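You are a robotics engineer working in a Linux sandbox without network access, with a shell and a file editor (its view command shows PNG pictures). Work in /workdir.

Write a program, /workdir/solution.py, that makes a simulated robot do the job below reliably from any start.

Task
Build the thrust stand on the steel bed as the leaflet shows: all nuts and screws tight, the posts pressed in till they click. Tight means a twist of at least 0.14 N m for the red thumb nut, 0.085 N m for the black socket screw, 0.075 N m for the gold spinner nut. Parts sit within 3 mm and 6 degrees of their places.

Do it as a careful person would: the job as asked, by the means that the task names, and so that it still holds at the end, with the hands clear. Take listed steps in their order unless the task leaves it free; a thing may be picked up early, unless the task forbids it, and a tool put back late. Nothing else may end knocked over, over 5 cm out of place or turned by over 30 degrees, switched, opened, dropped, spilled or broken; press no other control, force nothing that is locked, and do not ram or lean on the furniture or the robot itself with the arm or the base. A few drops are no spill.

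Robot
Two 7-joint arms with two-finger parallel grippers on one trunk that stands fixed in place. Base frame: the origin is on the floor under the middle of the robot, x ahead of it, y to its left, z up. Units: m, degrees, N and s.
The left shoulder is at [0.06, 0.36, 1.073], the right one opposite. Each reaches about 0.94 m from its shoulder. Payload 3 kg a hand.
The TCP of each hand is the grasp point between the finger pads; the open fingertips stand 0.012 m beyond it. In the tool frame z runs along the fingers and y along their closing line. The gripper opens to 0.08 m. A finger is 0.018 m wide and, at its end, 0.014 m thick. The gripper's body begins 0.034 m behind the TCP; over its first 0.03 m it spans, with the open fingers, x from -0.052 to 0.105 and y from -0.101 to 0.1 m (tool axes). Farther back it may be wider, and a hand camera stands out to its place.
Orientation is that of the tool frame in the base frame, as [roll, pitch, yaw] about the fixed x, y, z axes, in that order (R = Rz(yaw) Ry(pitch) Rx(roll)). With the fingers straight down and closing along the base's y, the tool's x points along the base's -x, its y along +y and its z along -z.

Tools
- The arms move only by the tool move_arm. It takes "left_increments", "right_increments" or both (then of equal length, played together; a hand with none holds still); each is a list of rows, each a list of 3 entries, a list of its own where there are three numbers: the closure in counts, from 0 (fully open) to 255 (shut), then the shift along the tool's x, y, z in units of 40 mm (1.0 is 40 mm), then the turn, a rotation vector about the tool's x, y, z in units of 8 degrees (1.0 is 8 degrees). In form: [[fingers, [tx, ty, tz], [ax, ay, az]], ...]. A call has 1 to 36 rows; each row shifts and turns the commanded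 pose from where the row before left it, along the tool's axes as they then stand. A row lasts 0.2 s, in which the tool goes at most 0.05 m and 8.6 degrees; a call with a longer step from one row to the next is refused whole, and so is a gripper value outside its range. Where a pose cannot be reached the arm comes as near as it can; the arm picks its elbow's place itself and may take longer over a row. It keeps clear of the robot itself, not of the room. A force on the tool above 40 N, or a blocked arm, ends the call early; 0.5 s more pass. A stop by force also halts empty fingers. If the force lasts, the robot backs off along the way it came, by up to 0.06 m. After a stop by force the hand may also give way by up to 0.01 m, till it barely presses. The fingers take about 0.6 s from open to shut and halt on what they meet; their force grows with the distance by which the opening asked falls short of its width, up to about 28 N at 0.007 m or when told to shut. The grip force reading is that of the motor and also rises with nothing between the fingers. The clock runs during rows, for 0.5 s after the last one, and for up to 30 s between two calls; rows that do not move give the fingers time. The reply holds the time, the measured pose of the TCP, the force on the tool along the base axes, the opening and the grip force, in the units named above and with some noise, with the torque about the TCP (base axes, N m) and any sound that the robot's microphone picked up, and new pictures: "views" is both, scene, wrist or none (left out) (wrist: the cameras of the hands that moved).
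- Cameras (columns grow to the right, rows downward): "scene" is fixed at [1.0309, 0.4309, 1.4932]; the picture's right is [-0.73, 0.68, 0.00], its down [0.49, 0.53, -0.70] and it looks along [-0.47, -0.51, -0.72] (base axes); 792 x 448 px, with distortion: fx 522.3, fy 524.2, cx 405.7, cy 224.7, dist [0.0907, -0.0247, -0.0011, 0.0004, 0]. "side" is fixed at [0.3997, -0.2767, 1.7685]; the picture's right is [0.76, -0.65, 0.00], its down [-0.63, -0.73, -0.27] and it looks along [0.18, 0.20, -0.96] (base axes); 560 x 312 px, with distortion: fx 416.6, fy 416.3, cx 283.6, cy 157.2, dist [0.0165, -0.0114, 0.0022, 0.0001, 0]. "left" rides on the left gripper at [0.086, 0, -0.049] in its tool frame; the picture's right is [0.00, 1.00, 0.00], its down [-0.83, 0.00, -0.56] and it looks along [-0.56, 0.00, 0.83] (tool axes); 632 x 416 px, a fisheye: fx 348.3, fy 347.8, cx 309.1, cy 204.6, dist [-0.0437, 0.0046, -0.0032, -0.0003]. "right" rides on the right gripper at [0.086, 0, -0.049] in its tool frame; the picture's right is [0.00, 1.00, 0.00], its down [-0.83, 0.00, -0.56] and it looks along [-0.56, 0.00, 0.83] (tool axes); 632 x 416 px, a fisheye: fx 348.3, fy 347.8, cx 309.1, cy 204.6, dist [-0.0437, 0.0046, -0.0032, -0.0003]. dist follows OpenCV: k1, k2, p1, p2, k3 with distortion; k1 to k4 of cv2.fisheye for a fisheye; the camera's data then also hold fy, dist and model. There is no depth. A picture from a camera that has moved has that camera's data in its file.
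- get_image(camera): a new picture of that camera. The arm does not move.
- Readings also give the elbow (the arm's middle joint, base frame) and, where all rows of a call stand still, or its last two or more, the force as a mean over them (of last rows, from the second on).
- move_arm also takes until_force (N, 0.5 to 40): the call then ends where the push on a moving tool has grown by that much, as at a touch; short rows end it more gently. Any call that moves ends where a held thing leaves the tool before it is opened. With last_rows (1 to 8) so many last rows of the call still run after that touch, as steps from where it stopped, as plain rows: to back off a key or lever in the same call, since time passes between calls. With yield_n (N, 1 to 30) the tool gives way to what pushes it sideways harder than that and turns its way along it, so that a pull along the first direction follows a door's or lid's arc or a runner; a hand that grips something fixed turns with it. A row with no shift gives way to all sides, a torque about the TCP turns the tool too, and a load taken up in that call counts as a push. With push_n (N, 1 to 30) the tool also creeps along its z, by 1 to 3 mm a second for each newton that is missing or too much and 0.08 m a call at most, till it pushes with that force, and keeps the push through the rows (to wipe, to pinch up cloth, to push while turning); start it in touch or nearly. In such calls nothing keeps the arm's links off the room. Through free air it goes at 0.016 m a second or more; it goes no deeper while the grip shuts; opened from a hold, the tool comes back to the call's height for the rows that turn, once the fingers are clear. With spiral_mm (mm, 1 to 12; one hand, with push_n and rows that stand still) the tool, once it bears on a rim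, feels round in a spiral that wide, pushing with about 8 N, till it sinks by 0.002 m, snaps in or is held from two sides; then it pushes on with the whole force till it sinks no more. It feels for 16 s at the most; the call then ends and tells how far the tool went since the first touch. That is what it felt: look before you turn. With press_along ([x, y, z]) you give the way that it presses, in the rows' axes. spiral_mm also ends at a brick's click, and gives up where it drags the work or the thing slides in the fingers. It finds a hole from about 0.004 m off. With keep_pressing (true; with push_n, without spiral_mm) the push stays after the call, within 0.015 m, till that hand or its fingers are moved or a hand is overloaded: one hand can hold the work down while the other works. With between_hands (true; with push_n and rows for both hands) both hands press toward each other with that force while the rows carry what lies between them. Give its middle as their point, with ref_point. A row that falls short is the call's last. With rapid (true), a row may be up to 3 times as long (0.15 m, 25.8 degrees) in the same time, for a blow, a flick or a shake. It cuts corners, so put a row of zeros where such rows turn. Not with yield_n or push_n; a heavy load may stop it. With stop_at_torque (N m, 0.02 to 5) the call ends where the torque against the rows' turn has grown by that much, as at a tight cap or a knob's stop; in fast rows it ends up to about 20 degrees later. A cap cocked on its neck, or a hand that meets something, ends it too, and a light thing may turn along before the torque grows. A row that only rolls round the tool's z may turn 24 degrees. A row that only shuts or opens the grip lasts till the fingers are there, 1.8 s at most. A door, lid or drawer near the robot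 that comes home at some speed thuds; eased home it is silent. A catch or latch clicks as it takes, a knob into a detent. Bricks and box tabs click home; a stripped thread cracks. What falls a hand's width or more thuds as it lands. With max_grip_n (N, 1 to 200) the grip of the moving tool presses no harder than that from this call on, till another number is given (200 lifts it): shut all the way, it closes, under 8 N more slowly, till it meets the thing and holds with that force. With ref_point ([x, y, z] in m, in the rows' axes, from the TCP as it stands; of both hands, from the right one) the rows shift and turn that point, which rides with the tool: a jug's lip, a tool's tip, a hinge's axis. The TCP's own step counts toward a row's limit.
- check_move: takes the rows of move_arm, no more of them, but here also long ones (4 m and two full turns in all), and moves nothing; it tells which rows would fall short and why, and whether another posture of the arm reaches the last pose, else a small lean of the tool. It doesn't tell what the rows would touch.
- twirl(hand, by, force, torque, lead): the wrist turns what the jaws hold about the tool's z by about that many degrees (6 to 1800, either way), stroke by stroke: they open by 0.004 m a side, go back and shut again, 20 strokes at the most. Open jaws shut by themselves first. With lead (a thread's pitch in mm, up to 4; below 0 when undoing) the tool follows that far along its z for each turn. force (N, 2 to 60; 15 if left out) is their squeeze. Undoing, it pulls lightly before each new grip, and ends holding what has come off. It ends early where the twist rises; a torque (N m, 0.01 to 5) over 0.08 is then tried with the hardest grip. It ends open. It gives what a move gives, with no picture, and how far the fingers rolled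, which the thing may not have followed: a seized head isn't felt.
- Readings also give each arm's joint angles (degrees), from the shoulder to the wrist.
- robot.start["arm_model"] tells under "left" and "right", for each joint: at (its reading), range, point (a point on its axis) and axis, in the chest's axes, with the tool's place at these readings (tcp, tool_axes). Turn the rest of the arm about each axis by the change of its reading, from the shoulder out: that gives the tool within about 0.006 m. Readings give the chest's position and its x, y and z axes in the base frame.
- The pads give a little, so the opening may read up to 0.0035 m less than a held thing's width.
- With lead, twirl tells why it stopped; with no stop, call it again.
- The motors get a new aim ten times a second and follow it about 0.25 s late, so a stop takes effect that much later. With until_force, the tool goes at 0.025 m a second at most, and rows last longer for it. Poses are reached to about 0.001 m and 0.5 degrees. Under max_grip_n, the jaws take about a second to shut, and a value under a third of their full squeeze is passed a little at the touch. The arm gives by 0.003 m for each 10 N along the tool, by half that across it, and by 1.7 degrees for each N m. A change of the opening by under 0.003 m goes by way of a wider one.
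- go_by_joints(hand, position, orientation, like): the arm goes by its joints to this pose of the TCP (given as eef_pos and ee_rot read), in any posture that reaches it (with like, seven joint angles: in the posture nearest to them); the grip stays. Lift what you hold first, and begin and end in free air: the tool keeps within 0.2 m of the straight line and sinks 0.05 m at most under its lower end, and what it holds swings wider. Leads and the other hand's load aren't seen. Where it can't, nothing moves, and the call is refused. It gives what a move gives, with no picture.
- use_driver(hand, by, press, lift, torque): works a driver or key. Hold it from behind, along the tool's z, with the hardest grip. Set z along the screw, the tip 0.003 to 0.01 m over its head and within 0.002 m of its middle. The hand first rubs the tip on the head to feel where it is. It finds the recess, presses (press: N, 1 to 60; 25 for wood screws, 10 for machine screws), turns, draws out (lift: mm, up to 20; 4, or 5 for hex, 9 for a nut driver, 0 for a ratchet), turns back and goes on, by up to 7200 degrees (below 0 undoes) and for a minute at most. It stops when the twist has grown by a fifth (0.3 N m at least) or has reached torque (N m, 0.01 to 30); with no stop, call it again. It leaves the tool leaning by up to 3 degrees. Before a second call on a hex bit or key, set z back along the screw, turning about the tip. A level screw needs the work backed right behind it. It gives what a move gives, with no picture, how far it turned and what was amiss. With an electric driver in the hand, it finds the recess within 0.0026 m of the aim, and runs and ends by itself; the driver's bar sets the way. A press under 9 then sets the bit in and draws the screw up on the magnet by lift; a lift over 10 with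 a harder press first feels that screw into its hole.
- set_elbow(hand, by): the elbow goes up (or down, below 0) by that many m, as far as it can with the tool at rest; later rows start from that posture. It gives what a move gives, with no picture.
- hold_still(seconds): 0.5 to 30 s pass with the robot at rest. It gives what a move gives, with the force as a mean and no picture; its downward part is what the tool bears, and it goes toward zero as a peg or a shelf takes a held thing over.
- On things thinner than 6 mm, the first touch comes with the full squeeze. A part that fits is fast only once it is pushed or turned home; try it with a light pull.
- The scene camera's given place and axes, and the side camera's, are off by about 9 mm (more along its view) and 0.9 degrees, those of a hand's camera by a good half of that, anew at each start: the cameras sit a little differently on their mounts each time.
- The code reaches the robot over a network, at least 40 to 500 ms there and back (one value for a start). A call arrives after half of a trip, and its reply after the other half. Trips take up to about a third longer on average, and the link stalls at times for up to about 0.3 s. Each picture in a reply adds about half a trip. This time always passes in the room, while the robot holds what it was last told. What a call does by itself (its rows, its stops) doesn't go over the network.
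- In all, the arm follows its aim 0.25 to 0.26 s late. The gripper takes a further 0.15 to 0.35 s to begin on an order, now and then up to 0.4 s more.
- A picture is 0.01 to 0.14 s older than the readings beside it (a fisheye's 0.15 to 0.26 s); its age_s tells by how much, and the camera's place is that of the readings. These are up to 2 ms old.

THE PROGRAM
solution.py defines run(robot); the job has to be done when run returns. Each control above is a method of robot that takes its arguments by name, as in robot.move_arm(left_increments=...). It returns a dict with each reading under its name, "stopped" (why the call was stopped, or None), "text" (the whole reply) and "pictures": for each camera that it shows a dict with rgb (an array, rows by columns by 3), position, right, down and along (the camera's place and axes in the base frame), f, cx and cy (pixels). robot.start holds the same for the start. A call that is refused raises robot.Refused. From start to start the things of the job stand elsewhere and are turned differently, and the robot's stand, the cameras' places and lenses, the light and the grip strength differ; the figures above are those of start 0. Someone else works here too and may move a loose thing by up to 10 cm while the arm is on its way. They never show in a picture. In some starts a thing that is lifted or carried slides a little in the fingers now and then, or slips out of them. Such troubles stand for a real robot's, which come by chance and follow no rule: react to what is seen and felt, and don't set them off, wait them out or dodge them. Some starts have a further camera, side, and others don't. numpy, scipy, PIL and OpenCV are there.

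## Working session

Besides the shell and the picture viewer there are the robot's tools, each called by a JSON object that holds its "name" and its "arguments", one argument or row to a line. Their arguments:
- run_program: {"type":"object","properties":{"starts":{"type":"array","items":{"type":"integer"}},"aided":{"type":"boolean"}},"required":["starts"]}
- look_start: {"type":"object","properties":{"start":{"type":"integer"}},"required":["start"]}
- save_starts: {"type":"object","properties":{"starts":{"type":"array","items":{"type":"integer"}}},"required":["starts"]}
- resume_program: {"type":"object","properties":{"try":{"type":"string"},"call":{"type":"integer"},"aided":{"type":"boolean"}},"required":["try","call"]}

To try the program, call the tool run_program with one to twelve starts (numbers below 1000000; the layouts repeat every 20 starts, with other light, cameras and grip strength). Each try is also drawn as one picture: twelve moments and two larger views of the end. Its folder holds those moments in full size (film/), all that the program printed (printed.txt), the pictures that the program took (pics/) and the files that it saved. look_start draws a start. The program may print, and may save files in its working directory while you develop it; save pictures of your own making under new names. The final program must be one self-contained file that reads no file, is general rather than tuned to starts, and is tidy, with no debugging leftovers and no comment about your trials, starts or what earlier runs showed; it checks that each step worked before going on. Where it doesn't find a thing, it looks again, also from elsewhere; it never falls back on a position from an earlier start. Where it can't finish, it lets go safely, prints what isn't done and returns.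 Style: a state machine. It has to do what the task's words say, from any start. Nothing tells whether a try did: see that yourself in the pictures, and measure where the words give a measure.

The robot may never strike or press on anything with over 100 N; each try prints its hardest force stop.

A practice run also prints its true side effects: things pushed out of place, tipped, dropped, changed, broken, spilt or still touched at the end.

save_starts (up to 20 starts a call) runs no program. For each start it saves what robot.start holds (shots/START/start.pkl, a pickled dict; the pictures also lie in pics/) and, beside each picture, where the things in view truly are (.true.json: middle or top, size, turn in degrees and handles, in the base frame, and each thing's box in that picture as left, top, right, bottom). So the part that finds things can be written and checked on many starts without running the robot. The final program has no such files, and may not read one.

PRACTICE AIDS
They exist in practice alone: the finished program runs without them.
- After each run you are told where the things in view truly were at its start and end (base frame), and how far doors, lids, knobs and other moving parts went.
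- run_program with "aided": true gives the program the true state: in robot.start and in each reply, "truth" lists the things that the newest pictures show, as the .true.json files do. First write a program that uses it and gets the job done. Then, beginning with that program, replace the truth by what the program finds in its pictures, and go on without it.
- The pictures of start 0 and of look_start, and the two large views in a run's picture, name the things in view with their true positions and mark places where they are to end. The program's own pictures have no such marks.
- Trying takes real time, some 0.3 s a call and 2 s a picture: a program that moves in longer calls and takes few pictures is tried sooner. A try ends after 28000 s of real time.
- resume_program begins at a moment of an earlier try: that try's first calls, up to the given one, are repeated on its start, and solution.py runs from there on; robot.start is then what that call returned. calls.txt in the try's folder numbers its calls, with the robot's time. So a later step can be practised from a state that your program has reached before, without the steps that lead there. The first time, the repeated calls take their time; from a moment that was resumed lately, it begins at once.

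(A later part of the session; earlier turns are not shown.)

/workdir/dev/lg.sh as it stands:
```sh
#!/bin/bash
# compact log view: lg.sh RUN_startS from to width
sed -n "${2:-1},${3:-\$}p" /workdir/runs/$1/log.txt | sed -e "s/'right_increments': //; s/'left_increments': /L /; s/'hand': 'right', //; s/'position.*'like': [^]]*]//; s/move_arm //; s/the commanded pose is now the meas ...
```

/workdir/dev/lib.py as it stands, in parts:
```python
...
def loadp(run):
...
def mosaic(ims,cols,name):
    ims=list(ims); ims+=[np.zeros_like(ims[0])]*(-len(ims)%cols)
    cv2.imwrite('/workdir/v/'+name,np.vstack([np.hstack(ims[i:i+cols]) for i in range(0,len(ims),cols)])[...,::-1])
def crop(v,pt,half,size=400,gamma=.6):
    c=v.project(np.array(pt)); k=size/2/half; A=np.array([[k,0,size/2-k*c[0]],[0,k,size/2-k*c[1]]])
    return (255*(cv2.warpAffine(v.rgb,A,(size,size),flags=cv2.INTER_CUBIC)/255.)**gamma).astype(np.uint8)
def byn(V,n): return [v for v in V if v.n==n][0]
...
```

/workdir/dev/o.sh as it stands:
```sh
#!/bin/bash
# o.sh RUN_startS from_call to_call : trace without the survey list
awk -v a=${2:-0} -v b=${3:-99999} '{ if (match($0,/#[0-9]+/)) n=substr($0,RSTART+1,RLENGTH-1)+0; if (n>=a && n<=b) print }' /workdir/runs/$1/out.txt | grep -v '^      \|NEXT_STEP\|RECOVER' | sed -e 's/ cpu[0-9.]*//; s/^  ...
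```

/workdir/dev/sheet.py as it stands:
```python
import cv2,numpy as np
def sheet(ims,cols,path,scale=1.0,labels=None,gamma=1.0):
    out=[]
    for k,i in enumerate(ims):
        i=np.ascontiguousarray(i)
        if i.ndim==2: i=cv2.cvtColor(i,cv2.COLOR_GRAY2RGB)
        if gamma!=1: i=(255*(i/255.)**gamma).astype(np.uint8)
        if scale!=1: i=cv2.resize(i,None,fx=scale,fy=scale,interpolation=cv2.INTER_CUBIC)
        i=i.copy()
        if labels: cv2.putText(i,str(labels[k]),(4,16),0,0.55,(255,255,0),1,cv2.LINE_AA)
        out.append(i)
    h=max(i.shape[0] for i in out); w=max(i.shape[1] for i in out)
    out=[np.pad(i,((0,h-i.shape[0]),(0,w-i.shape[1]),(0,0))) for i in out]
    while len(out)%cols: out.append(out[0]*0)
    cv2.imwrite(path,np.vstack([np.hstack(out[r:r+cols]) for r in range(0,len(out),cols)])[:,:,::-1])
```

```bash
cd /workdir/dev; echo ==9; ./o.sh 013_start9 60 400 150 | tail -60; echo ==10; ./o.sh 013_start10 60 400 150 | grep -n -B8 -A6 "too early" | head -60
```

```text
==9
grasp right tool(423.5,-350.3,755.6 y1.7 l10.0) [0. 0. 4.] open48
#260 in hand 0.36 moved(0.1,-0.1,0.3) turned 0.0 motor err(-0.3,0.4,-0.1) yaw-0.2 tl0
#260 t830 CARRY motor sb0.0
#262 in hand 0.42 moved(0.0,-0.2,0.0) turned 0.1 motor err(-0.0,0.1,0.2) yaw-0.5 tl1
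#262 t837 SET_IN motor sb0.0
#268 t846 CHECK motor sb0.0
#269 holder 0.62 (587.5,-174.3,775.6 y90.6 l0.4) rel (0.1,-0.3,-0.0 y-179.9 l0.4) motor err(0.3,-0.2,-0.4) yaw-0.4 tl0
#269 t847 GRIP screw sb0.0
grasp right tool(800.6,-410.2,760.7 y90.1 l0.0) [0. 0. 4.] open26
#271 settle 0.54 (800.8,-410.3,739.7 y0.1 l0.0) screw err(-0.2,-0.3,-0.3) yaw0.0 tl0
grasp right tool(800.8,-410.3,760.7 y90.1 l0.0) [0. 0. 4.] open26
#278 in hand 0.75 moved(-0.0,0.1,0.3) turned 0.0 screw err(0.3,-0.2,-0.5) yaw0.0 tl0
#278 t864 CARRY screw sb0.0
#282 in hand 0.61 moved(0.0,-0.0,-0.1) turned 0.0 screw err(0.1,-0.8,-0.4) yaw0.0 tl0
#282 t871 SET_IN screw sb0.0
#291 t883 CHECK screw sb0.0
#292 holder 0.65 (587.5,-150.2,783.1 y0.5 l0.2) rel (-0.0,-0.0,5.4 y90.0 l0.2) screw err(0.5,-0.2,0.1) yaw0.0 tl0
#292 t884 GRIP screw sb0.0
grasp right tool(463.0,-389.3,762.8 y90.1 l20.0) [4. 0. 8.] open26
#296 settle 0.50 (462.7,-395.4,739.7 y0.1 l0.0) screw err(-0.3,-0.4,-0.3) yaw0.0 tl0
grasp right tool(462.7,-388.9,762.8 y90.1 l20.0) [4. 0. 8.] open26
#304 in hand 0.69 moved(0.1,0.0,0.1) turned 0.0 screw err(-0.5,0.3,0.0) yaw0.0 tl0
#304 t907 CARRY screw sb0.0
#308 in hand 0.64 moved(0.1,-0.0,0.0) turned 0.0 screw err(0.3,0.2,-0.5) yaw0.0 tl0
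#308 t918 SET_IN screw sb0.0
#317 t930 CHECK screw sb0.0
#318 holder 0.18 (588.0,-198.2,781.9 y-179.5 l0.6) rel (0.0,0.0,4.2 y-90.0 l0.6) screw err(0.0,-0.3,-1.1) yaw0.0 tl0
!! #318 Trouble the screw is not seen at its place
#319 t932 LOCATE screw sb1.0
#323 candidates 0.26(591.0,-203.9,801.7 y180.0 l180.0) 0.24(598.0,-196.0,783.7 y-0.0 l0.0) 0.23(574.4,-161.5,801.7 y-180.0 l180.0)
#329 candidates 0.18(599.5,-188.4,801.7 y-180.0 l180.0) 0.15(576.2,-204.2,801.7 y180.0 l180.0) 0.14(597.5,-201.8,783.7 y-0.0 l0.0)
#329 examine 0.18 (599.5,-188.4,801.7 y-180.0 l180.0) screw err(11.5,9.6,0.7) yaw0.0 tl0
#333 candidates 0.37(589.9,-145.7,801.7 y-180.0 l180.0) 0.15(574.1,-150.8,801.7 y180.0 l180.0) 0.08(576.9,-177.5,752.7 y93.9 l81.0)
#333 examine 0.41 (593.7,-144.8,797.5 y179.9 l178.0) screw err(6.6,5.0,-3.5) yaw0.0 tl0
#333 t965 GRIP screw sb1.0
grasp None
#333 t965 STAGE screw sb1.0
grasp None
grasp None
!! #333 Trouble no hand can get at the screw
#334 t979 LOCATE screw sb3.0
#338 candidates 0.37(599.9,-182.3,801.7 y180.0 l180.0) 0.29(593.4,-144.3,801.7 y180.0 l180.0) 0.22(518.5,-137.0,749.7 y-0.0 l0.0)
#343 candidates 0.13(587.9,-198.2,787.4 y-89.5 l2.6) 0.11(588.0,-198.2,785.9 y-89.7 l6.2) 0.09(588.0,-198.2,789.6 y-89.5 l1.9)
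#343 examine 0.25 (600.3,-180.6,803.7 y179.9 l171.0) screw err(10.9,17.3,2.8) yaw0.0 tl0
#348 candidates 0.26(585.7,-144.0,801.7 y-180.0 l180.0) 0.16(599.1,-151.5,801.7 y180.0 l180.0) 0.10(594.9,-161.0,801.7 y180.0 l180.0)
#348 examine 0.26 (585.7,-144.0,801.7 y-180.0 l180.0) screw err(-1.3,6.0,0.7) yaw0.0 tl0
#353 candidates 0.13(518.5,-142.1,767.7 y180.0 l180.0) 0.12(514.2,-133.1,752.7 y-39.2 l81.0) 0.11(516.4,-139.9,752.7 y54.3 l81.0)
#353 examine 0.13 (518.5,-142.1,767.7 y180.0 l180.0) screw err(-68.5,7.9,-33.3) yaw0.0 tl0
#368 candidates 0.26(798.8,-300.6,742.7 y-0.1 l81.0) 0.24(574.2,-201.7,801.7 y180.0 l180.0) 0.23(598.7,-200.9,801.7 y-180.0 l180.0)
#375 candidates 0.16(799.8,-302.4,757.7 y-180.0 l180.0) 0.12(799.1,-288.0,757.7 y180.0 l180.0) 0.08(806.5,-302.3,739.7 y0.0 l0.0)
#375 examine 0.16 (799.8,-302.4,757.7 y-180.0 l180.0) screw err(211.8,-104.4,-43.3) yaw0.0 tl0
#380 candidates 0.16(574.8,-204.1,801.7 y180.0 l180.0) 0.15(587.6,-201.5,783.7 y0.0 l0.0) 0.11(574.6,-201.0,767.7 y180.0 l180.0)
#380 examine 0.16 (574.8,-204.1,801.7 y180.0 l180.0) screw err(-13.2,-6.1,0.7) yaw0.0 tl0
#384 candidates 0.17(597.7,-191.3,783.7 y-0.0 l0.0) 0.14(595.2,-189.7,801.7 y180.0 l180.0) 0.12(597.7,-201.5,783.7 y-0.0 l0.0)
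#384 examine 0.17 (597.7,-191.3,783.7 y-0.0 l0.0) screw err(9.7,6.7,0.7) yaw0.0 tl0
!! #384 Trouble the screw can't be found
#385 t1102 LOCATE screw sb6.0
#390 candidates 0.27(590.7,-144.5,801.7 y-180.0 l180.0) 0.26(570.5,-168.5,752.7 y-79.4 l81.0) 0.24(574.0,-131.0,752.7 y20.0 l81.0)
#395 candidates 0.22(586.0,-144.2,801.7 y180.0 l180.0) 0.09(583.8,-168.2,752.7 y132.1 l81.0) 0.09(570.4,-150.7,752.7 y-59.9 l81.0)
#395 examine 0.22 (588.8,-143.5,795.6 y180.0 l172.8) screw err(1.8,5.4,-5.3) yaw0.0 tl0
==10
101-#264 t825 GRIP screw sb0.0
102-grasp right tool(353.1,-420.3,763.3 y22.5 l15.0) [0. 0. 7.] open26
103-#267 settle 0.46 (351.4,-420.6,739.5 y0.0 l0.0) screw err(0.4,0.4,-0.5) yaw0.0 tl0
104-grasp right tool(353.1,-419.9,763.3 y22.5 l15.0) [0. 0. 7.] open26
105-#277 in hand 0.69 moved(-0.1,0.1,0.1) turned 0.0 screw err(-0.1,0.2,-0.7) yaw0.0 tl0
106-#277 t846 CARRY screw sb0.0
107-#280 in hand 0.43 moved(0.1,0.0,-0.0) turned 0.0 screw err(-0.0,-0.5,-0.3) yaw0.0 tl0
108-#280 t855 SET_IN screw sb0.0
109:!! #282 Trouble the screw touched something too early
110-#283 t860 CARRY screw sb1.0
111-#286 in hand 0.60 moved(0.1,-0.0,0.1) turned 0.0 screw err(-0.1,0.0,-0.8) yaw0.0 tl0
112-#286 t863 SET_IN screw sb1.0
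113-#292 t872 CHECK screw sb1.0
114-#293 holder 0.27 (536.9,-198.2,781.5 y-112.4 l4.2) rel (0.0,-0.0,4.0 y-22.5 l4.2) screw err(0.9,-0.8,-1.5) yaw0.0 tl0
115-!! #293 Trouble the screw is not seen at its place
```

```bash
cd /workdir/dev; echo ==13; ./o.sh 013_start13 0 400 150 | sed -n 1,90p
```

```text
==13
#0 t0 PREPARE  sb0.0
#4 t11 SURVEY  sb0.0
mount [-1.78  4.58 -4.09  0.18  0.37  0.03] mat [[0.353, 0.929], [-0.502, 0.214]]
#58 t153 GRIP spacer sb0.0
grasp right tool(419.1,-13.5,759.2 y31.5 l0.0) [0.  0.  9.5] open80
#60 settle 0.60 (419.3,-12.9,739.7 y121.5 l0.0) block err(0.3,0.1,-0.3) yaw-0.5 tl0
grasp right tool(419.3,-12.9,759.2 y31.5 l0.0) [0.  0.  9.5] open80
#70 in hand 0.82 moved(-0.2,0.0,0.0) turned 0.2 block err(-0.1,-0.1,-0.7) yaw-0.4 tl0
#70 t175 CARRY spacer sb0.0
#72 in hand 0.85 moved(0.1,0.0,0.2) turned 0.1 block err(0.7,-0.1,-0.4) yaw0.2 tl0
#72 t179 SET_IN spacer sb0.0
#81 t208 CHECK spacer sb0.0
#82 holder 0.57 (588.5,-69.2,750.0 y89.7 l0.3) rel (-0.5,0.2,0.3 y179.7 l0.3) block err(0.5,-0.1,0.0) yaw-0.3 tl0
#82 t210 GRIP load cell sb0.0
grasp right tool(371.9,-162.0,754.7 y93.4 l5.0) [0. 0. 4.] open40
#84 settle 0.85 (374.9,-215.4,739.7 y-86.6 l0.0) cell err(-0.3,0.0,-0.0) yaw0.4 tl0
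grasp right tool(371.7,-161.6,754.7 y93.4 l5.0) [0. 0. 4.] open40
#94 in hand 0.79 moved(-0.1,-0.1,0.5) turned 0.0 cell err(-0.0,-0.6,-0.1) yaw0.4 tl0
#94 t229 CARRY load cell sb0.0
#96 in hand 0.81 moved(-0.2,0.0,0.2) turned 0.1 cell err(-0.3,-0.2,0.2) yaw0.0 tl0
#96 t234 SET_IN load cell sb0.0
#106 t263 CHECK load cell sb0.0
#107 holder 0.80 (586.3,-175.3,761.7 y-91.3 l1.9) rel (0.1,-2.0,-0.0 y-1.4 l1.9) cell err(0.1,0.1,0.0) yaw-0.3 tl0
#107 t264 GRIP thumb nut sb0.0
grasp right tool(423.3,-93.0,753.7 y90.0 l0.0) [0. 0. 4.] open36
#109 settle 0.77 (423.4,-92.8,739.7 y0.0 l0.0) thumb err(0.4,0.2,-0.3) yaw0.0 tl0
grasp right tool(423.4,-92.8,753.7 y90.0 l0.0) [0. 0. 4.] open36
#117 in hand 0.59 moved(-0.0,0.1,0.3) turned 0.0 thumb err(0.3,0.4,-0.1) yaw0.0 tl0
#117 t282 CARRY thumb nut sb0.0
#119 in hand 0.57 moved(-0.2,-0.1,-0.2) turned 0.0 thumb err(-0.2,0.1,0.1) yaw0.0 tl0
#119 t286 SET_IN thumb nut sb0.0
#127 t298 CHECK thumb nut sb0.0
#128 holder 0.79 (588.2,-93.1,788.4 y-0.0 l2.9) rel (-0.1,-0.1,4.7 y90.0 l2.9) thumb err(0.1,0.3,-1.6) yaw0.0 tl0
#128 holder 0.83 (588.1,-93.3,789.5 y0.0 l0.4) rel (0.0,-0.2,5.7 y90.0 l0.4) thumb err(0.1,-0.2,-0.5) yaw0.0 tl0
#128 holder 0.78 (588.1,-93.3,790.2 y0.0 l2.2) rel (0.1,-0.2,6.5 y90.0 l2.2) thumb err(0.1,-0.5,0.2) yaw0.0 tl0
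#128 t299 TWIRL thumb nut sb0.0
#136 t373 CHECK thumb nut sb0.5
#137 holder 0.89 (588.2,-93.2,786.2 y0.0 l0.7) rel (-0.0,-0.1,2.4 y90.0 l0.7) thumb err(0.1,-0.3,-0.8) yaw0.0 tl0
#137 holder 0.89 (588.2,-93.1,786.4 y0.0 l0.5) rel (-0.1,-0.1,2.7 y90.0 l0.5) thumb err(0.2,-0.1,-0.6) yaw0.0 tl0
#137 holder 0.24 (588.2,-93.2,793.8 y0.0 l0.7) rel (-0.0,-0.0,10.1 y90.0 l0.7) thumb err(0.2,-0.3,6.8) yaw0.0 tl0
#137 t374 TWIRL thumb nut sb0.5
!! #145 Trouble the fingers met something on their way to the thumb nut
#146 t394 CHECK thumb nut sb1.5
#147 holder 0.11 (588.3,-93.2,781.9 y0.1 l5.7) rel (0.0,-0.0,-1.8 y90.1 l5.7) thumb err(0.7,-7.8,-4.1) yaw0.0 tl0
#147 holder 0.12 (588.3,-93.1,785.4 y0.2 l6.4) rel (-0.1,-0.0,1.6 y90.2 l6.4) thumb err(0.8,-7.5,-0.7) yaw0.0 tl0
#147 holder 0.10 (588.3,-93.2,794.7 y0.0 l0.7) rel (-0.0,-0.0,11.0 y90.0 l0.7) thumb err(1.2,-8.1,8.7) yaw0.0 tl0
!! #147 Trouble the thumb nut is not seen at its place
#148 t397 LOCATE thumb nut sb2.5
#154 candidates 0.54(585.5,-77.3,793.5 y101.3 l90.0) 0.46(589.1,-92.0,793.5 y11.5 l90.0) 0.23(583.6,-60.0,783.7 y-0.0 l0.0)
#158 candidates 0.33(589.2,-76.3,793.5 y-84.2 l90.0) 0.14(588.1,-93.2,782.4 y-90.2 l6.7) 0.11(588.1,-93.0,791.9 y-90.3 l7.6)
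#158 examine 0.33 (589.2,-76.3,793.5 y-84.2 l90.0) thumb err(1.6,1.8,0.5) yaw0.0 tl0
#163 candidates 0.28(588.7,-71.4,797.7 y180.0 l180.0) 0.24(600.3,-65.0,793.5 y168.0 l90.0) 0.23(583.3,-64.9,783.7 y0.0 l0.0)
#163 examine 0.28 (588.7,-71.4,797.7 y180.0 l180.0) thumb err(1.7,13.6,-2.3) yaw0.0 tl0
Traceback (most recent call last):
File "solution.py", line 1993, in run
try: b.run()
File "solution.py", line 1311, in run
state = getattr(self, state.name.lower())()
File "solution.py", line 1979, in w
try: out=fn(s)
File "solution.py", line 1638, in locate
views, area = self.look_round(yaw=(0, 45, -45)[self.setbacks % 3]), self.bench.area()
TypeError: tuple indices must be integers or slices, not float

END t438
```

```bash
cd /workdir/dev; echo ==13; Q=1 ./lg.sh 013_start13 72 147 330
```

```text
==13
#72 {1 rows g255,views: wrist} q[42,28,-13,116,10,37,22] t179.4 p[0.5878,-0.0692,0.853] r[-179.9,0.3,180.0] F[-0.4,0.2,-1.1] M[-0.01,0.01,0.0] w0.0704 gf23.1  
#73 {1 rows g255} q[42,28,-13,116,10,37,22] t180.7 p[0.5878,-0.0692,0.853] r[-179.9,0.3,180.0] F[-0.1,-0.4,-1.7] M[-0.02,-0.03,0.0] w0.0704 gf23.3  
#74 {9 rows g255,until_force: 3.0} q[41,32,-12,115,11,34,22] t183.3 p[0.5894,-0.0692,0.8196] r[-179.9,0.3,180.0] F[0.0,-0.4,-2.0] M[0.0,0.02,0.0] w0.0704 gf22.9  
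#75 {1 rows g255} q[41,32,-12,115,11,34,22] t184.3 p[0.5888,-0.0691,0.8194] r[-179.9,0.3,180.0] F[-0.2,0.1,-2.7] M[0.02,0.02,0.0] w0.0704 gf22.8  
#76 {1 rows g255} q[40,32,-12,115,11,34,21] t185.3 p[0.5881,-0.0699,0.8188] r[179.9,-0.2,180.0] F[-0.5,0.3,-1.7] M[0.01,-0.02,0.0] w0.0704 gf23.5  
#77 {1 rows g255} q[40,32,-12,115,11,34,21] t186.3 p[0.5883,-0.07,0.8189] r[179.9,-0.2,180.0] F[0.7,-0.5,-2.1] M[-0.01,0.01,-0.03] w0.0704 gf22.9  
#78 {26 rows g255,until_force: 3.0} q[40,35,-11,115,12,32,21] t190.1 p[0.5882,-0.0698,0.7941] r[180.0,0.1,179.6] F[0.7,0.7,-0.5] M[-0.02,-0.06,0.03] w0.0704 gf23.3 STOP stopped in row 15: TOUCH
#79 {4 rows g255,push_n: 7,spiral_mm: 3,} q[39,38,-10,113,12,30,21] t205.8 p[0.5891,-0.0691,0.7697] r[-179.9,-0.3,179.8] F[-0.9,-0.8,0.4] M[-0.06,-0.02,0.04] w0.0704 gf22.9 STOP stopped in row 4: it sank and bears again,or is held from two sides;  the right tool went since the first touch: [0.0004,0.0011,-0.0006] | stopped in ro
#80 {1 rows g0} q[39,38,-10,113,12,30,21] t207.1 p[0.5892,-0.0691,0.7696] r[-179.9,-0.3,179.8] F[0.3,-0.4,0.2] M[0.01,0.0,-0.01] w0.0802 gf0.1  
#81 {3 rows g0} q[40,31,-11,115,10,35,22] t208.5 p[0.5887,-0.0691,0.8294] r[-179.9,-0.2,179.8] F[-0.1,-0.3,0.4] M[0.0,-0.01,-0.02] w0.0802 gf0.0  
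#82 {1 rows g0,views: wrist} q[40,31,-11,115,10,36,22] t209.5 p[0.5889,-0.0692,0.8294] r[-179.9,-0.3,179.8] F[0.1,0.3,-1.0] M[-0.01,0.0,0.0] w0.0802 gf0.1  
#83 {15 rows g128} q[32,4,0,160,-13,19,-50] t214.0 p[0.3723,-0.1633,0.8254] r[-180.0,-4.8,-86.4] F[0.4,0.5,0.7] M[0.02,0.0,0.01] w0.0400 gf0.1  
#84 {1 rows g128,views: wrist} q[32,4,0,160,-13,19,-49] t214.9 p[0.3723,-0.1633,0.8254] r[-180.0,-4.8,-86.6] F[0.0,0.6,1.0] M[0.03,-0.04,0.01] w0.0400 gf0.0  
#85 {1 rows g128} q[32,4,0,160,-13,19,-49] t216.2 p[0.3723,-0.1633,0.8254] r[-180.0,-4.8,-86.5] F[0.7,0.2,-0.8] M[0.0,0.02,0.01] w0.0400 gf0.0  
#86 {12 rows g128,until_force: 3.0} q[33,14,-3,158,-19,11,-45] t219.4 p[0.3725,-0.1626,0.7814] r[-180.0,-4.8,-86.6] F[-0.1,-0.4,-0.2] M[0.01,-0.01,0.0] w0.0400 gf0.2  
#87 {1 rows g128} q[34,14,-3,158,-19,11,-44] t220.4 p[0.3713,-0.1622,0.7791] r[-180.0,-4.8,-86.6] F[1.0,-0.2,-0.3] M[0.04,0.04,-0.01] w0.0400 gf0.0  
#88 {1 rows g128} q[34,14,-3,157,-19,12,-44] t221.5 p[0.372,-0.1607,0.78] r[179.8,-5.2,-86.5] F[0.5,0.2,-0.4] M[-0.02,-0.01,0.01] w0.0400 gf0.2  
#89 {1 rows g128} q[34,14,-3,158,-19,12,-44] t222.5 p[0.3713,-0.1618,0.7797] r[179.8,-5.2,-86.5] F[-0.1,-1.0,0.1] M[0.02,-0.04,-0.01] w0.0400 gf0.1  
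#90 {1 rows g128} q[34,14,-3,158,-19,11,-44] t223.5 p[0.3713,-0.1615,0.7797] r[180.0,-4.8,-86.6] F[1.1,0.2,0.4] M[0.01,0.0,0.01] w0.0400 gf0.1  
#91 {7 rows g128,until_force: 3.0} q[36,20,-5,156,-21,7,-42] t225.7 p[0.3727,-0.1607,0.7541] r[180.0,-4.8,-86.6] F[0.0,-0.1,-0.5] M[-0.04,-0.01,0.0] w0.0400 gf0.0  
#92 {1 rows g255} q[37,20,-6,156,-22,7,-41] t227.1 p[0.3723,-0.161,0.754] r[-179.6,-5.0,-86.6] F[0.0,0.0,0.4] M[-0.1,0.03,0.04] w0.0238 gf22.8  
#93 {3 rows g255} q[33,10,-2,159,-18,14,-45] t228.4 p[0.3731,-0.1616,0.7996] r[-179.6,-4.9,-86.6] F[-0.1,0.3,-2.1] M[0.05,0.05,0.01] w0.0238 gf23.1  
#94 {1 rows g255,views: wrist} q[33,10,-2,158,-18,14,-45] t229.4 p[0.373,-0.1616,0.7994] r[-179.6,-5.0,-86.6] F[-0.2,-0.3,-2.6] M[0.0,-0.01,-0.01] w0.0238 gf23.0  
#95 {11 rows g255} q[26,26,-1,119,-6,38,-60] t232.8 p[0.5883,-0.1203,0.8436] r[179.8,-5.1,-89.9] F[0.3,0.0,-1.5] M[0.01,0.0,0.02] w0.0238 gf23.2  
#96 {1 rows g255,views: wrist} q[26,26,-1,119,-6,38,-60] t233.8 p[0.588,-0.1202,0.8436] r[179.8,-5.1,-89.9] F[0.0,0.3,-2.6] M[0.03,0.0,-0.01] w0.0238 gf23.5  
#97 {1 rows g255} q[26,26,-1,119,-6,38,-60] t235.1 p[0.588,-0.1202,0.8436] r[179.8,-5.1,-89.9] F[-0.1,0.9,-1.8] M[0.01,0.01,0.02] w0.0238 gf22.8  
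#98 {9 rows g255,until_force: 3.0} q[26,30,-1,118,-7,34,-59] t237.7 p[0.5878,-0.1208,0.8114] r[179.8,-5.1,-89.9] F[-0.5,-0.3,-2.7] M[-0.01,-0.02,0.02] w0.0238 gf22.7  
#99 {1 rows g255} q[26,30,-1,118,-7,34,-59] t238.6 p[0.588,-0.121,0.8124] r[179.8,-5.1,-89.9] F[-0.7,0.0,-1.7] M[0.01,0.01,-0.01] w0.0238 gf22.6  
#100 {1 rows g255} q[26,30,-1,118,-7,34,-59] t239.7 p[0.5888,-0.1212,0.8117] r[179.7,-5.1,-89.9] F[0.1,1.1,-2.1] M[0.03,0.03,-0.02] w0.0238 gf22.8  
#101 {1 rows g255} q[26,30,-1,119,-7,34,-59] t240.7 p[0.5884,-0.1197,0.8129] r[-179.8,-4.8,-90.0] F[0.5,0.1,-2.1] M[0.0,0.05,0.0] w0.0238 gf22.7  
#102 {1 rows g255} q[26,30,-1,119,-7,34,-59] t241.7 p[0.5882,-0.121,0.8116] r[-179.8,-4.8,-90.0] F[0.4,0.8,-1.6] M[0.0,0.02,0.0] w0.0238 gf23.0  
#103 {20 rows g255,until_force: 3.0} q[26,32,-1,118,-7,32,-59] t244.5 p[0.5886,-0.1206,0.7972] r[-179.8,-4.8,-90.0] F[0.4,-0.1,-2.2] M[0.02,-0.02,-0.02] w0.0238 gf23.1 STOP stopped in row 10: TOUCH
#104 {4 rows g255,push_n: 7,spiral_mm: 3,} q[26,34,-1,118,-8,30,-56] t260.6 p[0.5867,-0.1214,0.7752] r[-179.9,-5.1,-92.4] F[3.0,0.2,-2.7] M[-0.05,0.07,0.19] w0.0239 gf23.3 STOP stopped in row 4: it sank and bears again,or is held from two sides;  the right tool went since the first touch: [-0.0017,-0.001,-0.0003] | stopped in ro
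#105 {1 rows g128} q[26,34,-1,118,-8,30,-55] t261.9 p[0.5867,-0.1213,0.7753] r[-180.0,-5.0,-92.6] F[-0.2,0.5,0.1] M[0.0,0.02,0.01] w0.0400 gf0.1  
#106 {3 rows g128} q[25,27,0,120,-8,36,-56] t263.3 p[0.5854,-0.1224,0.8344] r[-180.0,-5.1,-92.6] F[0.1,0.1,-0.6] M[-0.03,0.01,0.0] w0.0400 gf0.1  
#107 {1 rows g128,views: wrist} q[25,27,0,120,-8,36,-56] t264.3 p[0.5855,-0.1221,0.8345] r[-180.0,-5.1,-92.6] F[0.9,0.5,0.5] M[0.03,0.0,-0.01] w0.0400 gf0.0  
#108 {9 rows g140} q[29,14,7,146,-5,20,-50] t267.4 p[0.4253,-0.0911,0.8233] r[-179.8,0.0,-90.1] F[-0.3,-0.2,1.1] M[0.0,0.03,-0.02] w0.0359 gf0.1  
#109 {1 rows g140,views: wrist} q[29,14,7,146,-5,20,-50] t268.4 p[0.425,-0.0917,0.8234] r[-179.9,0.0,-90.1] F[-0.8,-0.1,-0.6] M[-0.01,-0.02,0.01] w0.0359 gf0.1  
#110 {1 rows g140} q[29,14,7,146,-5,20,-50] t269.8 p[0.4251,-0.0917,0.8234] r[-179.9,0.0,-90.1] F[-0.9,-0.1,-0.2] M[0.01,0.0,-0.01] w0.0359 gf0.1  
#111 {12 rows g140,until_force: 3.0} q[30,21,5,145,-7,14,-48] t273.0 p[0.4237,-0.0915,0.7795] r[-179.8,0.0,-90.1] F[1.0,-0.5,0.5] M[0.02,0.01,0.01] w0.0359 gf0.0  
#112 {1 rows g140} q[30,21,5,145,-8,14,-48] t273.9 p[0.4245,-0.0932,0.7783] r[-179.9,0.0,-90.1] F[-0.2,-0.4,-0.6] M[-0.01,-0.03,-0.01] w0.0359 gf0.0  
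#113 {1 rows g140} q[30,21,5,145,-8,14,-48] t274.9 p[0.4235,-0.0926,0.7796] r[-179.8,0.0,-90.1] F[0.6,0.3,0.5] M[0.01,0.03,0.0] w0.0359 gf0.2  
#114 {7 rows g140,until_force: 3.0} q[31,26,4,144,-9,11,-47] t277.7 p[0.4231,-0.0926,0.7524] r[-179.9,0.0,-90.1] F[0.3,-0.3,1.1] M[-0.02,0.03,0.0] w0.0359 gf0.0 STOP stopped in row 7: TOUCH
#115 {1 rows g255} q[31,26,4,144,-9,11,-47] t279.4 p[0.4231,-0.0927,0.7523] r[-179.9,0.0,-90.1] F[0.1,0.4,-0.9] M[0.03,-0.03,-0.01] w0.0191 gf23.2  
#116 {3 rows g255} q[29,18,6,146,-7,16,-48] t280.8 p[0.4224,-0.0927,0.7973] r[-179.9,0.0,-90.1] F[-0.6,-0.3,-0.7] M[0.02,0.03,-0.01] w0.0191 gf22.8  
#117 {1 rows g255,views: wrist} q[29,18,6,146,-7,16,-48] t281.8 p[0.4223,-0.0926,0.7972] r[-179.9,0.0,-90.1] F[0.3,-0.1,0.0] M[-0.02,0.02,-0.01] w0.0191 gf23.0  
#118 {9 rows g255} q[20,27,6,118,-5,36,-60] t284.7 p[0.5892,-0.0931,0.8435] r[179.8,-0.1,-90.0] F[-0.5,-0.1,-0.1] M[0.04,0.02,0.02] w0.0191 gf22.6  
#119 {1 rows g255,views: wrist} q[20,27,6,118,-5,36,-60] t285.7 p[0.589,-0.0928,0.8436] r[179.8,-0.1,-90.0] F[0.7,0.5,0.1] M[0.01,-0.03,0.0] w0.0191 gf22.4  
#120 {1 rows g255} q[20,27,6,118,-5,36,-60] t287.0 p[0.589,-0.0928,0.8436] r[179.8,-0.1,-90.0] F[-0.2,-0.3,-0.1] M[-0.01,-0.01,0.01] w0.0191 gf22.9  
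#121 {8 rows g255,until_force: 3.0} q[21,31,6,117,-6,32,-59] t289.4 p[0.5894,-0.0924,0.8112] r[179.8,-0.1,-90.0] F[-1.1,1.2,0.2] M[0.01,0.0,0.0] w0.0191 gf22.7  
#122 {1 rows g255} q[20,31,6,118,-6,32,-60] t290.5 p[0.5883,-0.093,0.811] r[180.0,0.4,-89.4] F[-0.1,0.6,-0.1] M[0.01,0.02,0.01] w0.0191 gf22.8  
#123 {1 rows g255} q[21,31,6,117,-6,32,-59] t291.5 p[0.5887,-0.0933,0.8109] r[179.8,-0.1,-90.0] F[-0.7,0.4,0.2] M[-0.01,0.02,-0.02] w0.0191 gf23.1  
#124 {1 rows g255} q[21,31,6,117,-6,32,-59] t292.6 p[0.5885,-0.0932,0.8108] r[179.8,-0.1,-90.0] F[-0.7,0.8,0.6] M[-0.02,0.0,0.0] w0.0191 gf23.3  
#125 {6 rows g255,until_force: 3.0} q[21,32,6,117,-6,31,-59] t294.8 p[0.5882,-0.0933,0.8024] r[179.8,-0.1,-90.0] F[0.8,0.2,-0.7] M[0.01,0.01,0.0] w0.0190 gf23.2 STOP stopped in row 6: TOUCH
#126 {1 rows g140} q[21,32,6,117,-6,31,-59] t296.1 p[0.5889,-0.0936,0.8024] r[179.8,-0.1,-90.0] F[-0.4,0.4,0.5] M[-0.01,-0.01,-0.05] w0.0363 gf0.1  
#127 {4 rows g140} q[20,25,7,118,-5,38,-60] t297.7 p[0.589,-0.0925,0.8614] r[179.8,-0.1,-90.0] F[-0.7,0.2,0.4] M[0.03,-0.03,0.02] w0.0363 gf0.1  
#128 {1 rows g140,views: wrist} q[20,25,7,118,-5,38,-60] t298.7 p[0.5891,-0.0924,0.8614] r[179.8,-0.1,-90.0] F[0.0,0.1,-0.3] M[-0.03,-0.02,-0.01] w0.0363 gf0.0  
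#129 {1 rows g153} q[20,26,7,119,-5,36,-60] t300.7 p[0.5887,-0.0932,0.8558] r[-179.5,0.2,-90.0] F[-0.6,-0.8,0.0] M[0.0,-0.03,-0.01] w0.0321 gf0.0  
#130 {7 rows g153,until_force: 3.0} q[20,28,7,118,-6,33,-59] t302.9 p[0.5876,-0.0931,0.8312] r[-179.6,0.2,-90.0] F[0.2,0.2,0.1] M[0.0,-0.01,-0.02] w0.0321 gf0.0  
#131 {1 rows g153} q[20,29,7,118,-6,34,-59] t303.9 p[0.5886,-0.0931,0.8297] r[179.8,-0.1,-90.0] F[0.9,-0.7,0.2] M[0.0,0.0,-0.02] w0.0321 gf0.0  
#132 {1 rows g153} q[20,29,7,118,-6,34,-59] t304.9 p[0.5885,-0.0931,0.8297] r[179.8,-0.1,-90.0] F[-0.3,-0.2,-0.8] M[-0.01,-0.02,0.02] w0.0321 gf0.1  
#133 {7 rows g153,until_force: 3.0} q[20,32,6,117,-6,32,-59] t307.1 p[0.5889,-0.0931,0.8053] r[179.8,-0.1,-90.0] F[-0.1,0.5,-0.3] M[-0.02,0.01,0.0] w0.0321 gf0.0  
#134 twirl {by: 1800,force: 30,lead: 1.0,torque: 0.2} q[55,36,-28,116,28,35,119] t369.9 p[0.5879,-0.0933,0.803] r[-179.7,0.5,69.4] F[-0.3,-1.0,-0.3] M[0.0,0.01,-0.03] w0.0309 gf0.0  fingers rolled: 1100.0 | strokes: 7
#135 {1 rows g153} q[55,36,-28,116,28,35,119] t371.4 p[0.5879,-0.0933,0.803] r[-179.7,0.5,69.4] F[0.2,-0.5,-0.6] M[-0.01,0.03,-0.01] w0.0317 gf0.0  
#136 {3 rows g153} q[62,32,-36,117,28,41,119] t372.9 p[0.5887,-0.0939,0.8537] r[-179.7,0.4,69.4] F[0.4,-0.9,0.5] M[0.01,0.01,-0.01] w0.0317 gf0.1  
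#137 {1 rows g153,views: wrist} q[62,32,-36,117,28,41,119] t373.9 p[0.5886,-0.0938,0.8534] r[-179.7,0.5,69.4] F[0.4,0.5,0.3] M[0.02,0.02,0.02] w0.0317 gf0.0  
#138 {9 rows g153} q[96,87,-87,112,88,86,119] t376.6 p[0.587,-0.0921,0.8519] r[179.8,0.0,44.8] F[-0.1,-0.1,0.1] M[0.03,0.02,-0.02] w0.0317 gf0.0  right hand out of reach,approached as far as the arm can: row 7 (row 7: joint 7 at its end (1 is at the shoulder); short by 0.001 m and 7.0 degrees)
#139 go_by_joints {} q[27,26,0,118,0,36,-183] t384.7 p[0.588,-0.0929,0.8521] r[179.9,0.0,29.9] F[-0.1,0.2,-0.3] M[0.02,-0.01,-0.01] w0.0317 gf0.0  
#140 {7 rows g153,until_force: 3.0} q[27,29,0,118,0,33,-183] t386.9 p[0.5882,-0.0926,0.8272] r[179.9,0.0,29.9] F[-0.1,-0.4,0.0] M[0.0,0.02,0.0] w0.0317 gf0.1  
#141 {1 rows g153} q[27,29,0,118,0,33,-183] t387.9 p[0.5877,-0.0936,0.8271] r[179.9,0.0,29.9] F[0.0,-0.6,0.4] M[-0.04,0.01,0.03] w0.0317 gf0.0  
#142 {1 rows g153} q[27,29,0,118,0,33,-183] t388.9 p[0.5885,-0.0939,0.826] r[179.9,0.0,29.9] F[-0.7,-0.7,-0.3] M[0.01,0.01,0.02] w0.0317 gf0.0  
#143 {1 rows g153} q[26,29,0,118,0,34,-184] t390.0 p[0.5881,-0.0935,0.8262] r[-179.7,0.3,30.4] F[0.1,0.0,0.8] M[0.01,-0.05,0.07] w0.0317 gf0.1  
#144 {1 rows g153} q[27,29,0,118,0,33,-183] t391.0 p[0.5887,-0.093,0.8265] r[179.9,0.0,29.8] F[-0.1,-0.4,0.4] M[-0.01,0.01,-0.01] w0.0317 gf0.1  
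#145 {7 rows g153,until_force: 3.0} q[26,31,0,118,-1,32,-183] t393.1 p[0.5885,-0.0926,0.8126] r[179.9,0.0,29.8] F[-0.3,0.0,0.5] M[0.01,0.04,-0.01] w0.0317 gf0.1 STOP stopped in row 6: TOUCH
#146 {3 rows g153} q[26,25,1,118,-1,37,-182] t394.5 p[0.5879,-0.0937,0.8605] r[179.9,-0.1,29.9] F[-0.2,0.4,-0.3] M[-0.03,-0.03,0.01] w0.0317 gf0.1  
#147 {1 rows g153,views: wrist} q[26,25,1,118,-1,37,-182] t395.5 p[0.5881,-0.0938,0.8604] r[179.9,0.0,29.8] F[0.2,0.2,-0.4] M[-0.01,-0.01,-0.02] w0.0317 gf0.1  
```

```bash
cd /workdir/dev; echo ==10; Q=1 ./lg.sh 013_start10 278 293 330; cat tw.py; python3 tw.py '01[13]_*' | cut -c1-200 | head -70
```

```text
==10
#278 {32 rows g255} q[16,13,1,138,32,28,79] t853.4 p[0.5377,-0.2003,0.8627] r[-180.0,-15.1,89.9] F[-1.0,-0.4,0.2] M[0.0,0.02,0.0] w0.0088 gf42.7  
#279 {1 rows g255} q[16,15,1,138,33,26,78] t854.2 p[0.5379,-0.2001,0.8493] r[-180.0,-15.1,90.0] F[-0.4,-0.3,-0.3] M[-0.01,0.04,0.03] w0.0088 gf43.3  
#280 {1 rows g255,views: wrist} q[16,15,1,138,33,26,78] t855.1 p[0.5377,-0.2003,0.8492] r[-180.0,-15.1,90.0] F[-0.4,-0.1,0.2] M[0.02,0.0,-0.01] w0.0088 gf42.4  
#281 {1 rows g255} q[16,15,1,138,33,26,78] t856.2 p[0.5377,-0.2003,0.8492] r[-180.0,-15.1,90.0] F[0.2,-0.3,0.4] M[-0.02,0.02,0.03] w0.0088 gf43.2  
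#282 {8 rows g255,until_force: 3.0} q[15,20,3,137,36,23,74] t858.8 p[0.5368,-0.1999,0.8168] r[-180.0,-15.1,90.0] F[-0.4,0.4,-0.4] M[-0.03,-0.01,-0.02] w0.0088 gf42.6 STOP stopped in row 8: TOUCH
#283 {3 rows g255} q[17,12,0,138,31,29,80] t860.1 p[0.5376,-0.2004,0.8668] r[-180.0,-15.1,90.0] F[0.7,-0.3,-0.8] M[-0.01,-0.01,0.02] w0.0088 gf42.9  
#284 {4 rows g255} q[17,13,1,138,32,28,79] t861.5 p[0.537,-0.1998,0.8628] r[-180.0,-15.1,90.0] F[-0.3,-0.4,0.3] M[0.04,0.02,0.03] w0.0088 gf42.2  
#285 {1 rows g255} q[16,15,1,138,33,26,78] t862.4 p[0.5367,-0.1997,0.8489] r[-180.0,-15.1,90.0] F[-0.3,0.2,-0.2] M[-0.01,-0.02,0.0] w0.0089 gf43.0  
#286 {1 rows g255,views: wrist} q[16,15,1,138,33,26,78] t863.3 p[0.5366,-0.1998,0.8487] r[-180.0,-15.1,90.0] F[0.2,-0.5,-0.2] M[0.0,0.01,-0.03] w0.0089 gf42.2  
#287 {1 rows g255} q[16,15,1,138,33,26,78] t864.4 p[0.5366,-0.1998,0.8487] r[-180.0,-15.1,90.0] F[0.4,-0.2,0.8] M[-0.03,-0.01,-0.02] w0.0089 gf43.3  
#288 {9 rows g255,until_force: 3.0} q[15,20,3,137,36,23,74] t866.9 p[0.5364,-0.1995,0.8177] r[-180.0,-15.1,90.0] F[0.7,0.7,0.2] M[0.0,0.0,-0.01] w0.0089 gf42.8  
#289 {1 rows g255} q[16,20,3,137,36,23,75] t867.7 p[0.5365,-0.2,0.8166] r[-179.8,-14.8,90.3] F[0.2,-0.7,0.5] M[0.02,-0.01,-0.02] w0.0089 gf43.3  
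#290 {6 rows g255,until_force: 3.0} q[15,21,3,136,37,22,74] t869.7 p[0.5365,-0.2001,0.8078] r[-179.8,-14.8,90.3] F[1.4,-0.3,0.7] M[0.01,0.0,-0.04] w0.0088 gf43.3 STOP stopped in row 6: TOUCH
#291 {1 rows g172} q[15,21,3,136,37,22,74] t870.9 p[0.5364,-0.2001,0.8077] r[-179.7,-14.8,90.3] F[-0.2,-0.2,0.4] M[0.03,-0.04,0.0] w0.0255 gf0.0  
#292 {4 rows g172} q[17,12,0,138,30,29,80] t872.4 p[0.5359,-0.2006,0.8677] r[-179.8,-14.8,90.3] F[0.7,0.7,-0.1] M[0.02,-0.03,-0.01] w0.0255 gf0.1  
#293 {1 rows g172,views: wrist} q[17,12,0,138,30,29,80] t873.2 p[0.5361,-0.2005,0.8674] r[-179.8,-14.8,90.3] F[-0.6,0.4,-0.4] M[-0.01,0.01,0.03] w0.0255 gf0.1  
import re,sys,glob
for d in sorted(sum((glob.glob('/workdir/runs/%s'%a) for a in sys.argv[1:]),[])):
    L=open(d+'/log.txt').read().split('\n'); print(d.split('/')[-1])
    def P(l):
        m=re.search(r' p\[(.*?)\] r\[(.*?)\]',l); q=re.search(r' q\[(.*?)\]',l)
        return [float(x) for x in m[1].split(',')],[float(x) for x in m[2].split(',')],([int(x) for x in q[1].split(',')] if q else [0]*7)
    for i,l in enumerate(L):
        if ' twirl ' in l[:25] and 'REFUSED' not in l:
            a,b=P(L[i-1]),P(l); r=re.search(r'rolled: (\S+) \| strokes: (\d+)',l)
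            print('  ',l.split()[0],re.search(r"'by': (\S+),",l)[1],(re.search(r"'force': ([0-9.]+)",l) or '--')[1],'z%.1f'%(a[0][2]*1e3),'d(%.1f,%.1f,%.1f)'%tuple((y-x)*1e3 for x,y in zip(a[0],b[0])),'q3 %d>%d q7 %d>%d yaw %d>%d'%(a[2][2],b[2][2],a[2][6],b[2][6],a[1][2],b[1][2]),r.groups() if r else '',(re.search(r'STOP (.{25})',l) or [0,''])[1])
011_start11
   #67 1800 28 z804.1 d(-0.2,0.2,-2.6) q3 0>0 q7 0>0 yaw 179>69 ('1010.0', '7') 
   #70 1800 28 z801.5 d(-0.4,-0.2,-1.8) q3 0>0 q7 0>0 yaw 69>69 ('900.0', '6') 
   #73 1800 28 z799.6 d(-1.2,0.7,-1.3) q3 0>0 q7 0>0 yaw 68>-142 ('260.0', '4') the twist at the wrist ro
   #116 1800 28 z808.5 d(0.4,0.2,-1.1) q3 0>0 q7 0>0 yaw 179>79 ('1000.0', '7') 
   #119 1800 28 z807.3 d(-0.3,-0.6,-1.8) q3 0>0 q7 0>0 yaw 79>79 ('900.0', '6') 
   #122 1800 28 z805.4 d(-1.3,0.1,-0.6) q3 0>0 q7 0>0 yaw 79>-116 ('364.0', '5') the twist at the wrist ro
   #317 1800 28 z836.4 d(-0.2,-0.1,0.8) q3 0>0 q7 0>0 yaw -89>-89 ('0.0', '0') the jaws are shut, and ho
011_start111
   #66 1800 60 z804.1 d(-0.3,0.6,-2.1) q3 0>0 q7 0>0 yaw -179>69 ('1010.0', '7') 
   #69 1800 60 z802.1 d(-0.5,-0.6,-2.8) q3 0>0 q7 0>0 yaw 69>68 ('900.0', '6') 
   #72 1800 60 z799.3 d(-0.6,0.0,-0.8) q3 0>0 q7 0>0 yaw 68>-137 ('261.0', '4') the twist at the wrist ro
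   #115 1800 60 z804.2 d(-0.3,0.3,-3.4) q3 0>0 q7 0>0 yaw -179>79 ('1000.0', '7') 
   #118 1800 60 z800.6 d(-1.0,0.4,-3.1) q3 0>0 q7 0>0 yaw 79>78 ('900.0', '6') 
   #121 1800 60 z799.1 d(-1.8,0.6,-0.4) q3 0>0 q7 0>0 yaw 78>-131 ('261.0', '4') the twist at the wrist ro
   #307 1800 60 z843.3 d(0.0,-0.5,-4.3) q3 0>0 q7 0>0 yaw -90>59 ('1110.0', '7') 
   #310 1800 60 z839.8 d(0.0,0.7,-2.2) q3 0>0 q7 0>0 yaw 59>58 ('900.0', '6') 
   #313 1800 60 z837.5 d(0.4,0.1,0.3) q3 0>0 q7 0>0 yaw 58>-132 ('2.0', '2') the twist at the wrist ro
011_start31
   #69 1800 60 z805.5 d(0.0,0.2,-3.0) q3 0>0 q7 0>0 yaw -179>69 ('1010.0', '7') 
   #72 1800 60 z802.6 d(-0.3,0.4,-1.6) q3 0>0 q7 0>0 yaw 69>69 ('900.0', '6') 
   #75 1800 60 z801.1 d(-1.3,0.1,-0.8) q3 0>0 q7 0>0 yaw 69>-132 ('234.0', '4') the twist at the wrist ro
   #115 1800 60 z803.8 d(-1.1,-0.3,-2.6) q3 0>0 q7 0>0 yaw -179>79 ('1000.0', '7') 
   #118 1800 60 z801.2 d(-1.7,0.4,-2.8) q3 0>0 q7 0>0 yaw 79>79 ('900.0', '6') 
   #121 1800 60 z798.5 d(-2.0,0.3,0.2) q3 0>0 q7 0>0 yaw 79>-167 ('654.0', '7') 
   #124 1800 60 z798.7 d(0.2,1.0,-0.2) q3 0>0 q7 0>0 yaw -167>-169 ('2.0', '2') the twist at the wrist ro
   #296 1800 60 z836.3 d(0.0,-0.1,0.1) q3 0>0 q7 0>0 yaw -90>-90 ('0.0', '0') the jaws are shut, and ho
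011_start51
   #65 1800 40 z810.0 d(0.3,0.2,-1.1) q3 0>0 q7 0>0 yaw -180>69 ('1010.0', '7') 
   #68 1800 40 z808.7 d(-0.2,0.5,-2.3) q3 0>0 q7 0>0 yaw 69>69 ('900.0', '6') 
   #71 1800 40 z806.6 d(-0.6,-0.3,-0.4) q3 0>0 q7 0>0 yaw 69>-128 ('364.0', '5') the twist at the wrist ro
   #108 1800 40 z802.8 d(-0.9,0.2,-2.9) q3 0>0 q7 0>0 yaw -179>79 ('1000.0', '7') 
   #111 1800 40 z799.9 d(-1.9,0.7,-3.1) q3 0>0 q7 0>0 yaw 79>79 ('900.0', '6') 
   #114 1800 40 z798.9 d(-1.6,-0.3,-0.6) q3 0>0 q7 0>0 yaw 79>-128 ('261.0', '4') the twist at the wrist ro
   #305 1800 40 z841.5 d(-0.5,0.7,-2.9) q3 0>0 q7 0>0 yaw -90>-119 ('210.0', '2') the grip shut on nothing 
011_start71
   #75 1800 20 z809.0 d(-1.0,-0.4,-0.5) q3 0>0 q7 0>0 yaw -179>69 ('1010.0', '7') 
   #78 1800 20 z808.5 d(-0.1,0.1,-1.8) q3 0>0 q7 0>0 yaw 69>68 ('900.0', '6') 
   #81 1800 20 z806.6 d(-0.9,0.6,-0.7) q3 0>0 q7 0>0 yaw 68>-119 ('544.0', '6') the twist at the wrist ro
   #124 1800 20 z812.7 d(-2.8,-0.1,-2.3) q3 0>0 q7 0>0 yaw 180>79 ('1000.0', '7') 
   #127 1800 20 z810.7 d(-1.9,0.2,-2.5) q3 0>0 q7 0>0 yaw 79>79 ('900.0', '6') 
   #130 1800 20 z808.4 d(-3.7,4.7,0.6) q3 0>0 q7 0>0 yaw 79>-73 ('479.0', '7') 
   #133 1800 20 z809.0 d(-2.2,-1.5,-0.4) q3 0>0 q7 0>0 yaw -73>76 ('1110.0', '7') 
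   #136 1800 20 z809.1 d(-1.9,0.1,-1.5) q3 0>0 q7 0>0 yaw 76>-167 ('599.0', '6') 
   #337 1800 20 z836.3 d(0.1,0.0,0.0) q3 0>0 q7 0>0 yaw -89>-89 ('0.0', '0') the jaws are shut, and ho
011_start91
   #67 1800 28 z804.3 d(0.0,0.6,-1.4) q3 0>0 q7 0>0 yaw 180>69 ('1010.0', '7') 
   #70 1800 28 z802.8 d(-0.6,-0.5,-1.2) q3 0>0 q7 0>0 yaw 69>69 ('900.0', '6') 
   #73 1800 28 z800.4 d(-1.2,0.7,1.8) q3 0>0 q7 0>0 yaw 69>-116 ('587.0', '9') 
   #76 1800 28 z802.2 d(-0.8,-0.6,-0.3) q3 0>0 q7 0>0 yaw -116>-150 ('208.0', '5') the twist at the wrist ro
   #119 1800 28 z809.6 d(-1.3,0.3,-1.4) q3 0>0 q7 0>0 yaw -179>79 ('1000.0', '7') 
   #122 1800 28 z808.5 d(-1.0,0.4,-2.8) q3 0>0 q7 0>0 yaw 79>79 ('900.0', '6') 
   #125 1800 28 z805.4 d(-0.9,-0.8,-1.0) q3 0>0 q7 0>0 yaw 79>-148 ('752.0', '8') the twist at the wrist ro
   #313 1800 28 z846.4 d(0.2,0.8,9.9) q3 0>0 q7 0>0 yaw -90>152 ('701.0', '5') the force on the tool pas
013_start0
   #119 1800 30 z804.3 d(0.3,-1.1,-2.9) q3 -1>-16 q7 36>109 yaw 165>84 ('980.0', '6') 
   #130 1800 30 z801.3 d(-0.3,-0.2,-1.9) q3 -12>-16 q7 90>109 yaw 105>84 ('920.0', '6') 
   #139 1800 30 z799.0 d(-0.7,-0.2,-0.6) q3 -12>12 q7 89>-33 yaw 105>-118 ('255.0', '4') the twist at the wrist ro
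   #150 1800 30 z799.0 d(-0.9,-0.2,-0.4) q3 12>17 q7 -32>-58 yaw -120>-91 ('274.0', '10') the twist at the wrist ro
   #186 1800 30 z805.1 d(-0.9,0.5,-3.3) q3 2>-18 q7 -79>111 yaw -75>84 ('1100.0', '7') 
   #198 1800 30 z802.6 d(-1.1,-0.2,-2.2) q3 -1>-12 q7 99>105 yaw 105>94 ('910.0', '6') 
   #207 1800 30 z800.5 d(-1.7,-0.2,-0.9) q3 -10>-1 q7 95>46 yaw 105>158 ('142.0', '3') the twist at the wrist ro
   #217 1800 30 z799.6 d(0.0,-0.4,-0.2) q3 0>-2 q7 40>48 yaw 165>155 ('2.0', '2') the twist at the wrist ro
013_start10
   #119 1800 30 z805.8 d(0.5,-0.2,-4.1) q3 3>-29 q7 -59>119 yaw -89>69 ('1100.0', '7') 
   #127 1800 30 z801.5 d(-0.5,1.0,-2.3) q3 -1>9 q7 -182>-46 yaw 30>-98 ('1059.0', '8') the twist at the wrist ro
   #138 1800 30 z799.7 d(-0.8,-1.1,0.3) q3 8>12 q7 -39>-37 yaw -105>-105 ('360.0', '5') the twist at the wrist ro
   #166 1800 30 z804.4 d(-0.9,0.2,-2.7) q3 8>-20 q7 8>119 yaw -150>79 ('1030.0', '7') 
   #174 1800 30 z802.0 d(-1.5,-0.2,-2.4) q3 0>-20 q7 93>118 yaw 119>79 ('940.0', '6') 
   #186 1800 30 z799.3 d(-2.0,0.5,-0.6) q3 0>-5 q7 93>62 yaw 119>147 ('173.0', '3') the twist at the wrist ro
```

```bash
cd /workdir/dev; grep -l set_elbow ../runs/*/log.txt | head; mkdir -p old/v13 && cp p*.py old/v13/
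cat > t20.py <<'EOF'
from lib import *
# darkest levels per channel + view of dehazed seated screws
ims=[]
for run,n in (('013_start9',318),('013_start9',292),('013_start10',293)):
    V=loadp(run); v=byn(V,n)
    raw=v.rgb.astype(np.float32); b=cv2.GaussianBlur(raw,(0,0),1.5)
    yy,xx=np.mgrid[:raw.shape[0],:raw.shape[1]]; ins=np.hypot((xx-v.middle[0])/v.focus[0],(yy-v.middle[1])/v.focus[1])<.95
    h=np.percentile(b[ins],.3,axis=0); print(run,n,h,np.percentile(b[ins],[50,99],axis=0).round())
    t=[t for t in v.truth if 'motor' in t['name']][0]
    ims.append(crop(v,np.array(t['centre'])-[0,0,.005],110,400,1))
    v.rgb=np.clip((raw-.9*h)*1.3,0,255).astype(np.uint8)
    ims.append(crop(v,np.array(t['centre'])-[0,0,.005],110,400,.5))
mosaic(ims[0::2]+ims[1::2],3,'a.png')
EOF
python3 t20.py
```

```text
013_start9 318 [38.72 39.22 39.72] [[ 67.  88.  79.]
 [205. 203. 203.]]
013_start9 292 [40.19 40.12 39.92] [[ 63.  83.  85.]
 [197. 196. 195.]]
013_start10 293 [41.79 42.78 44.42] [[ 66.  87.  89.]
 [210. 211. 215.]]
```

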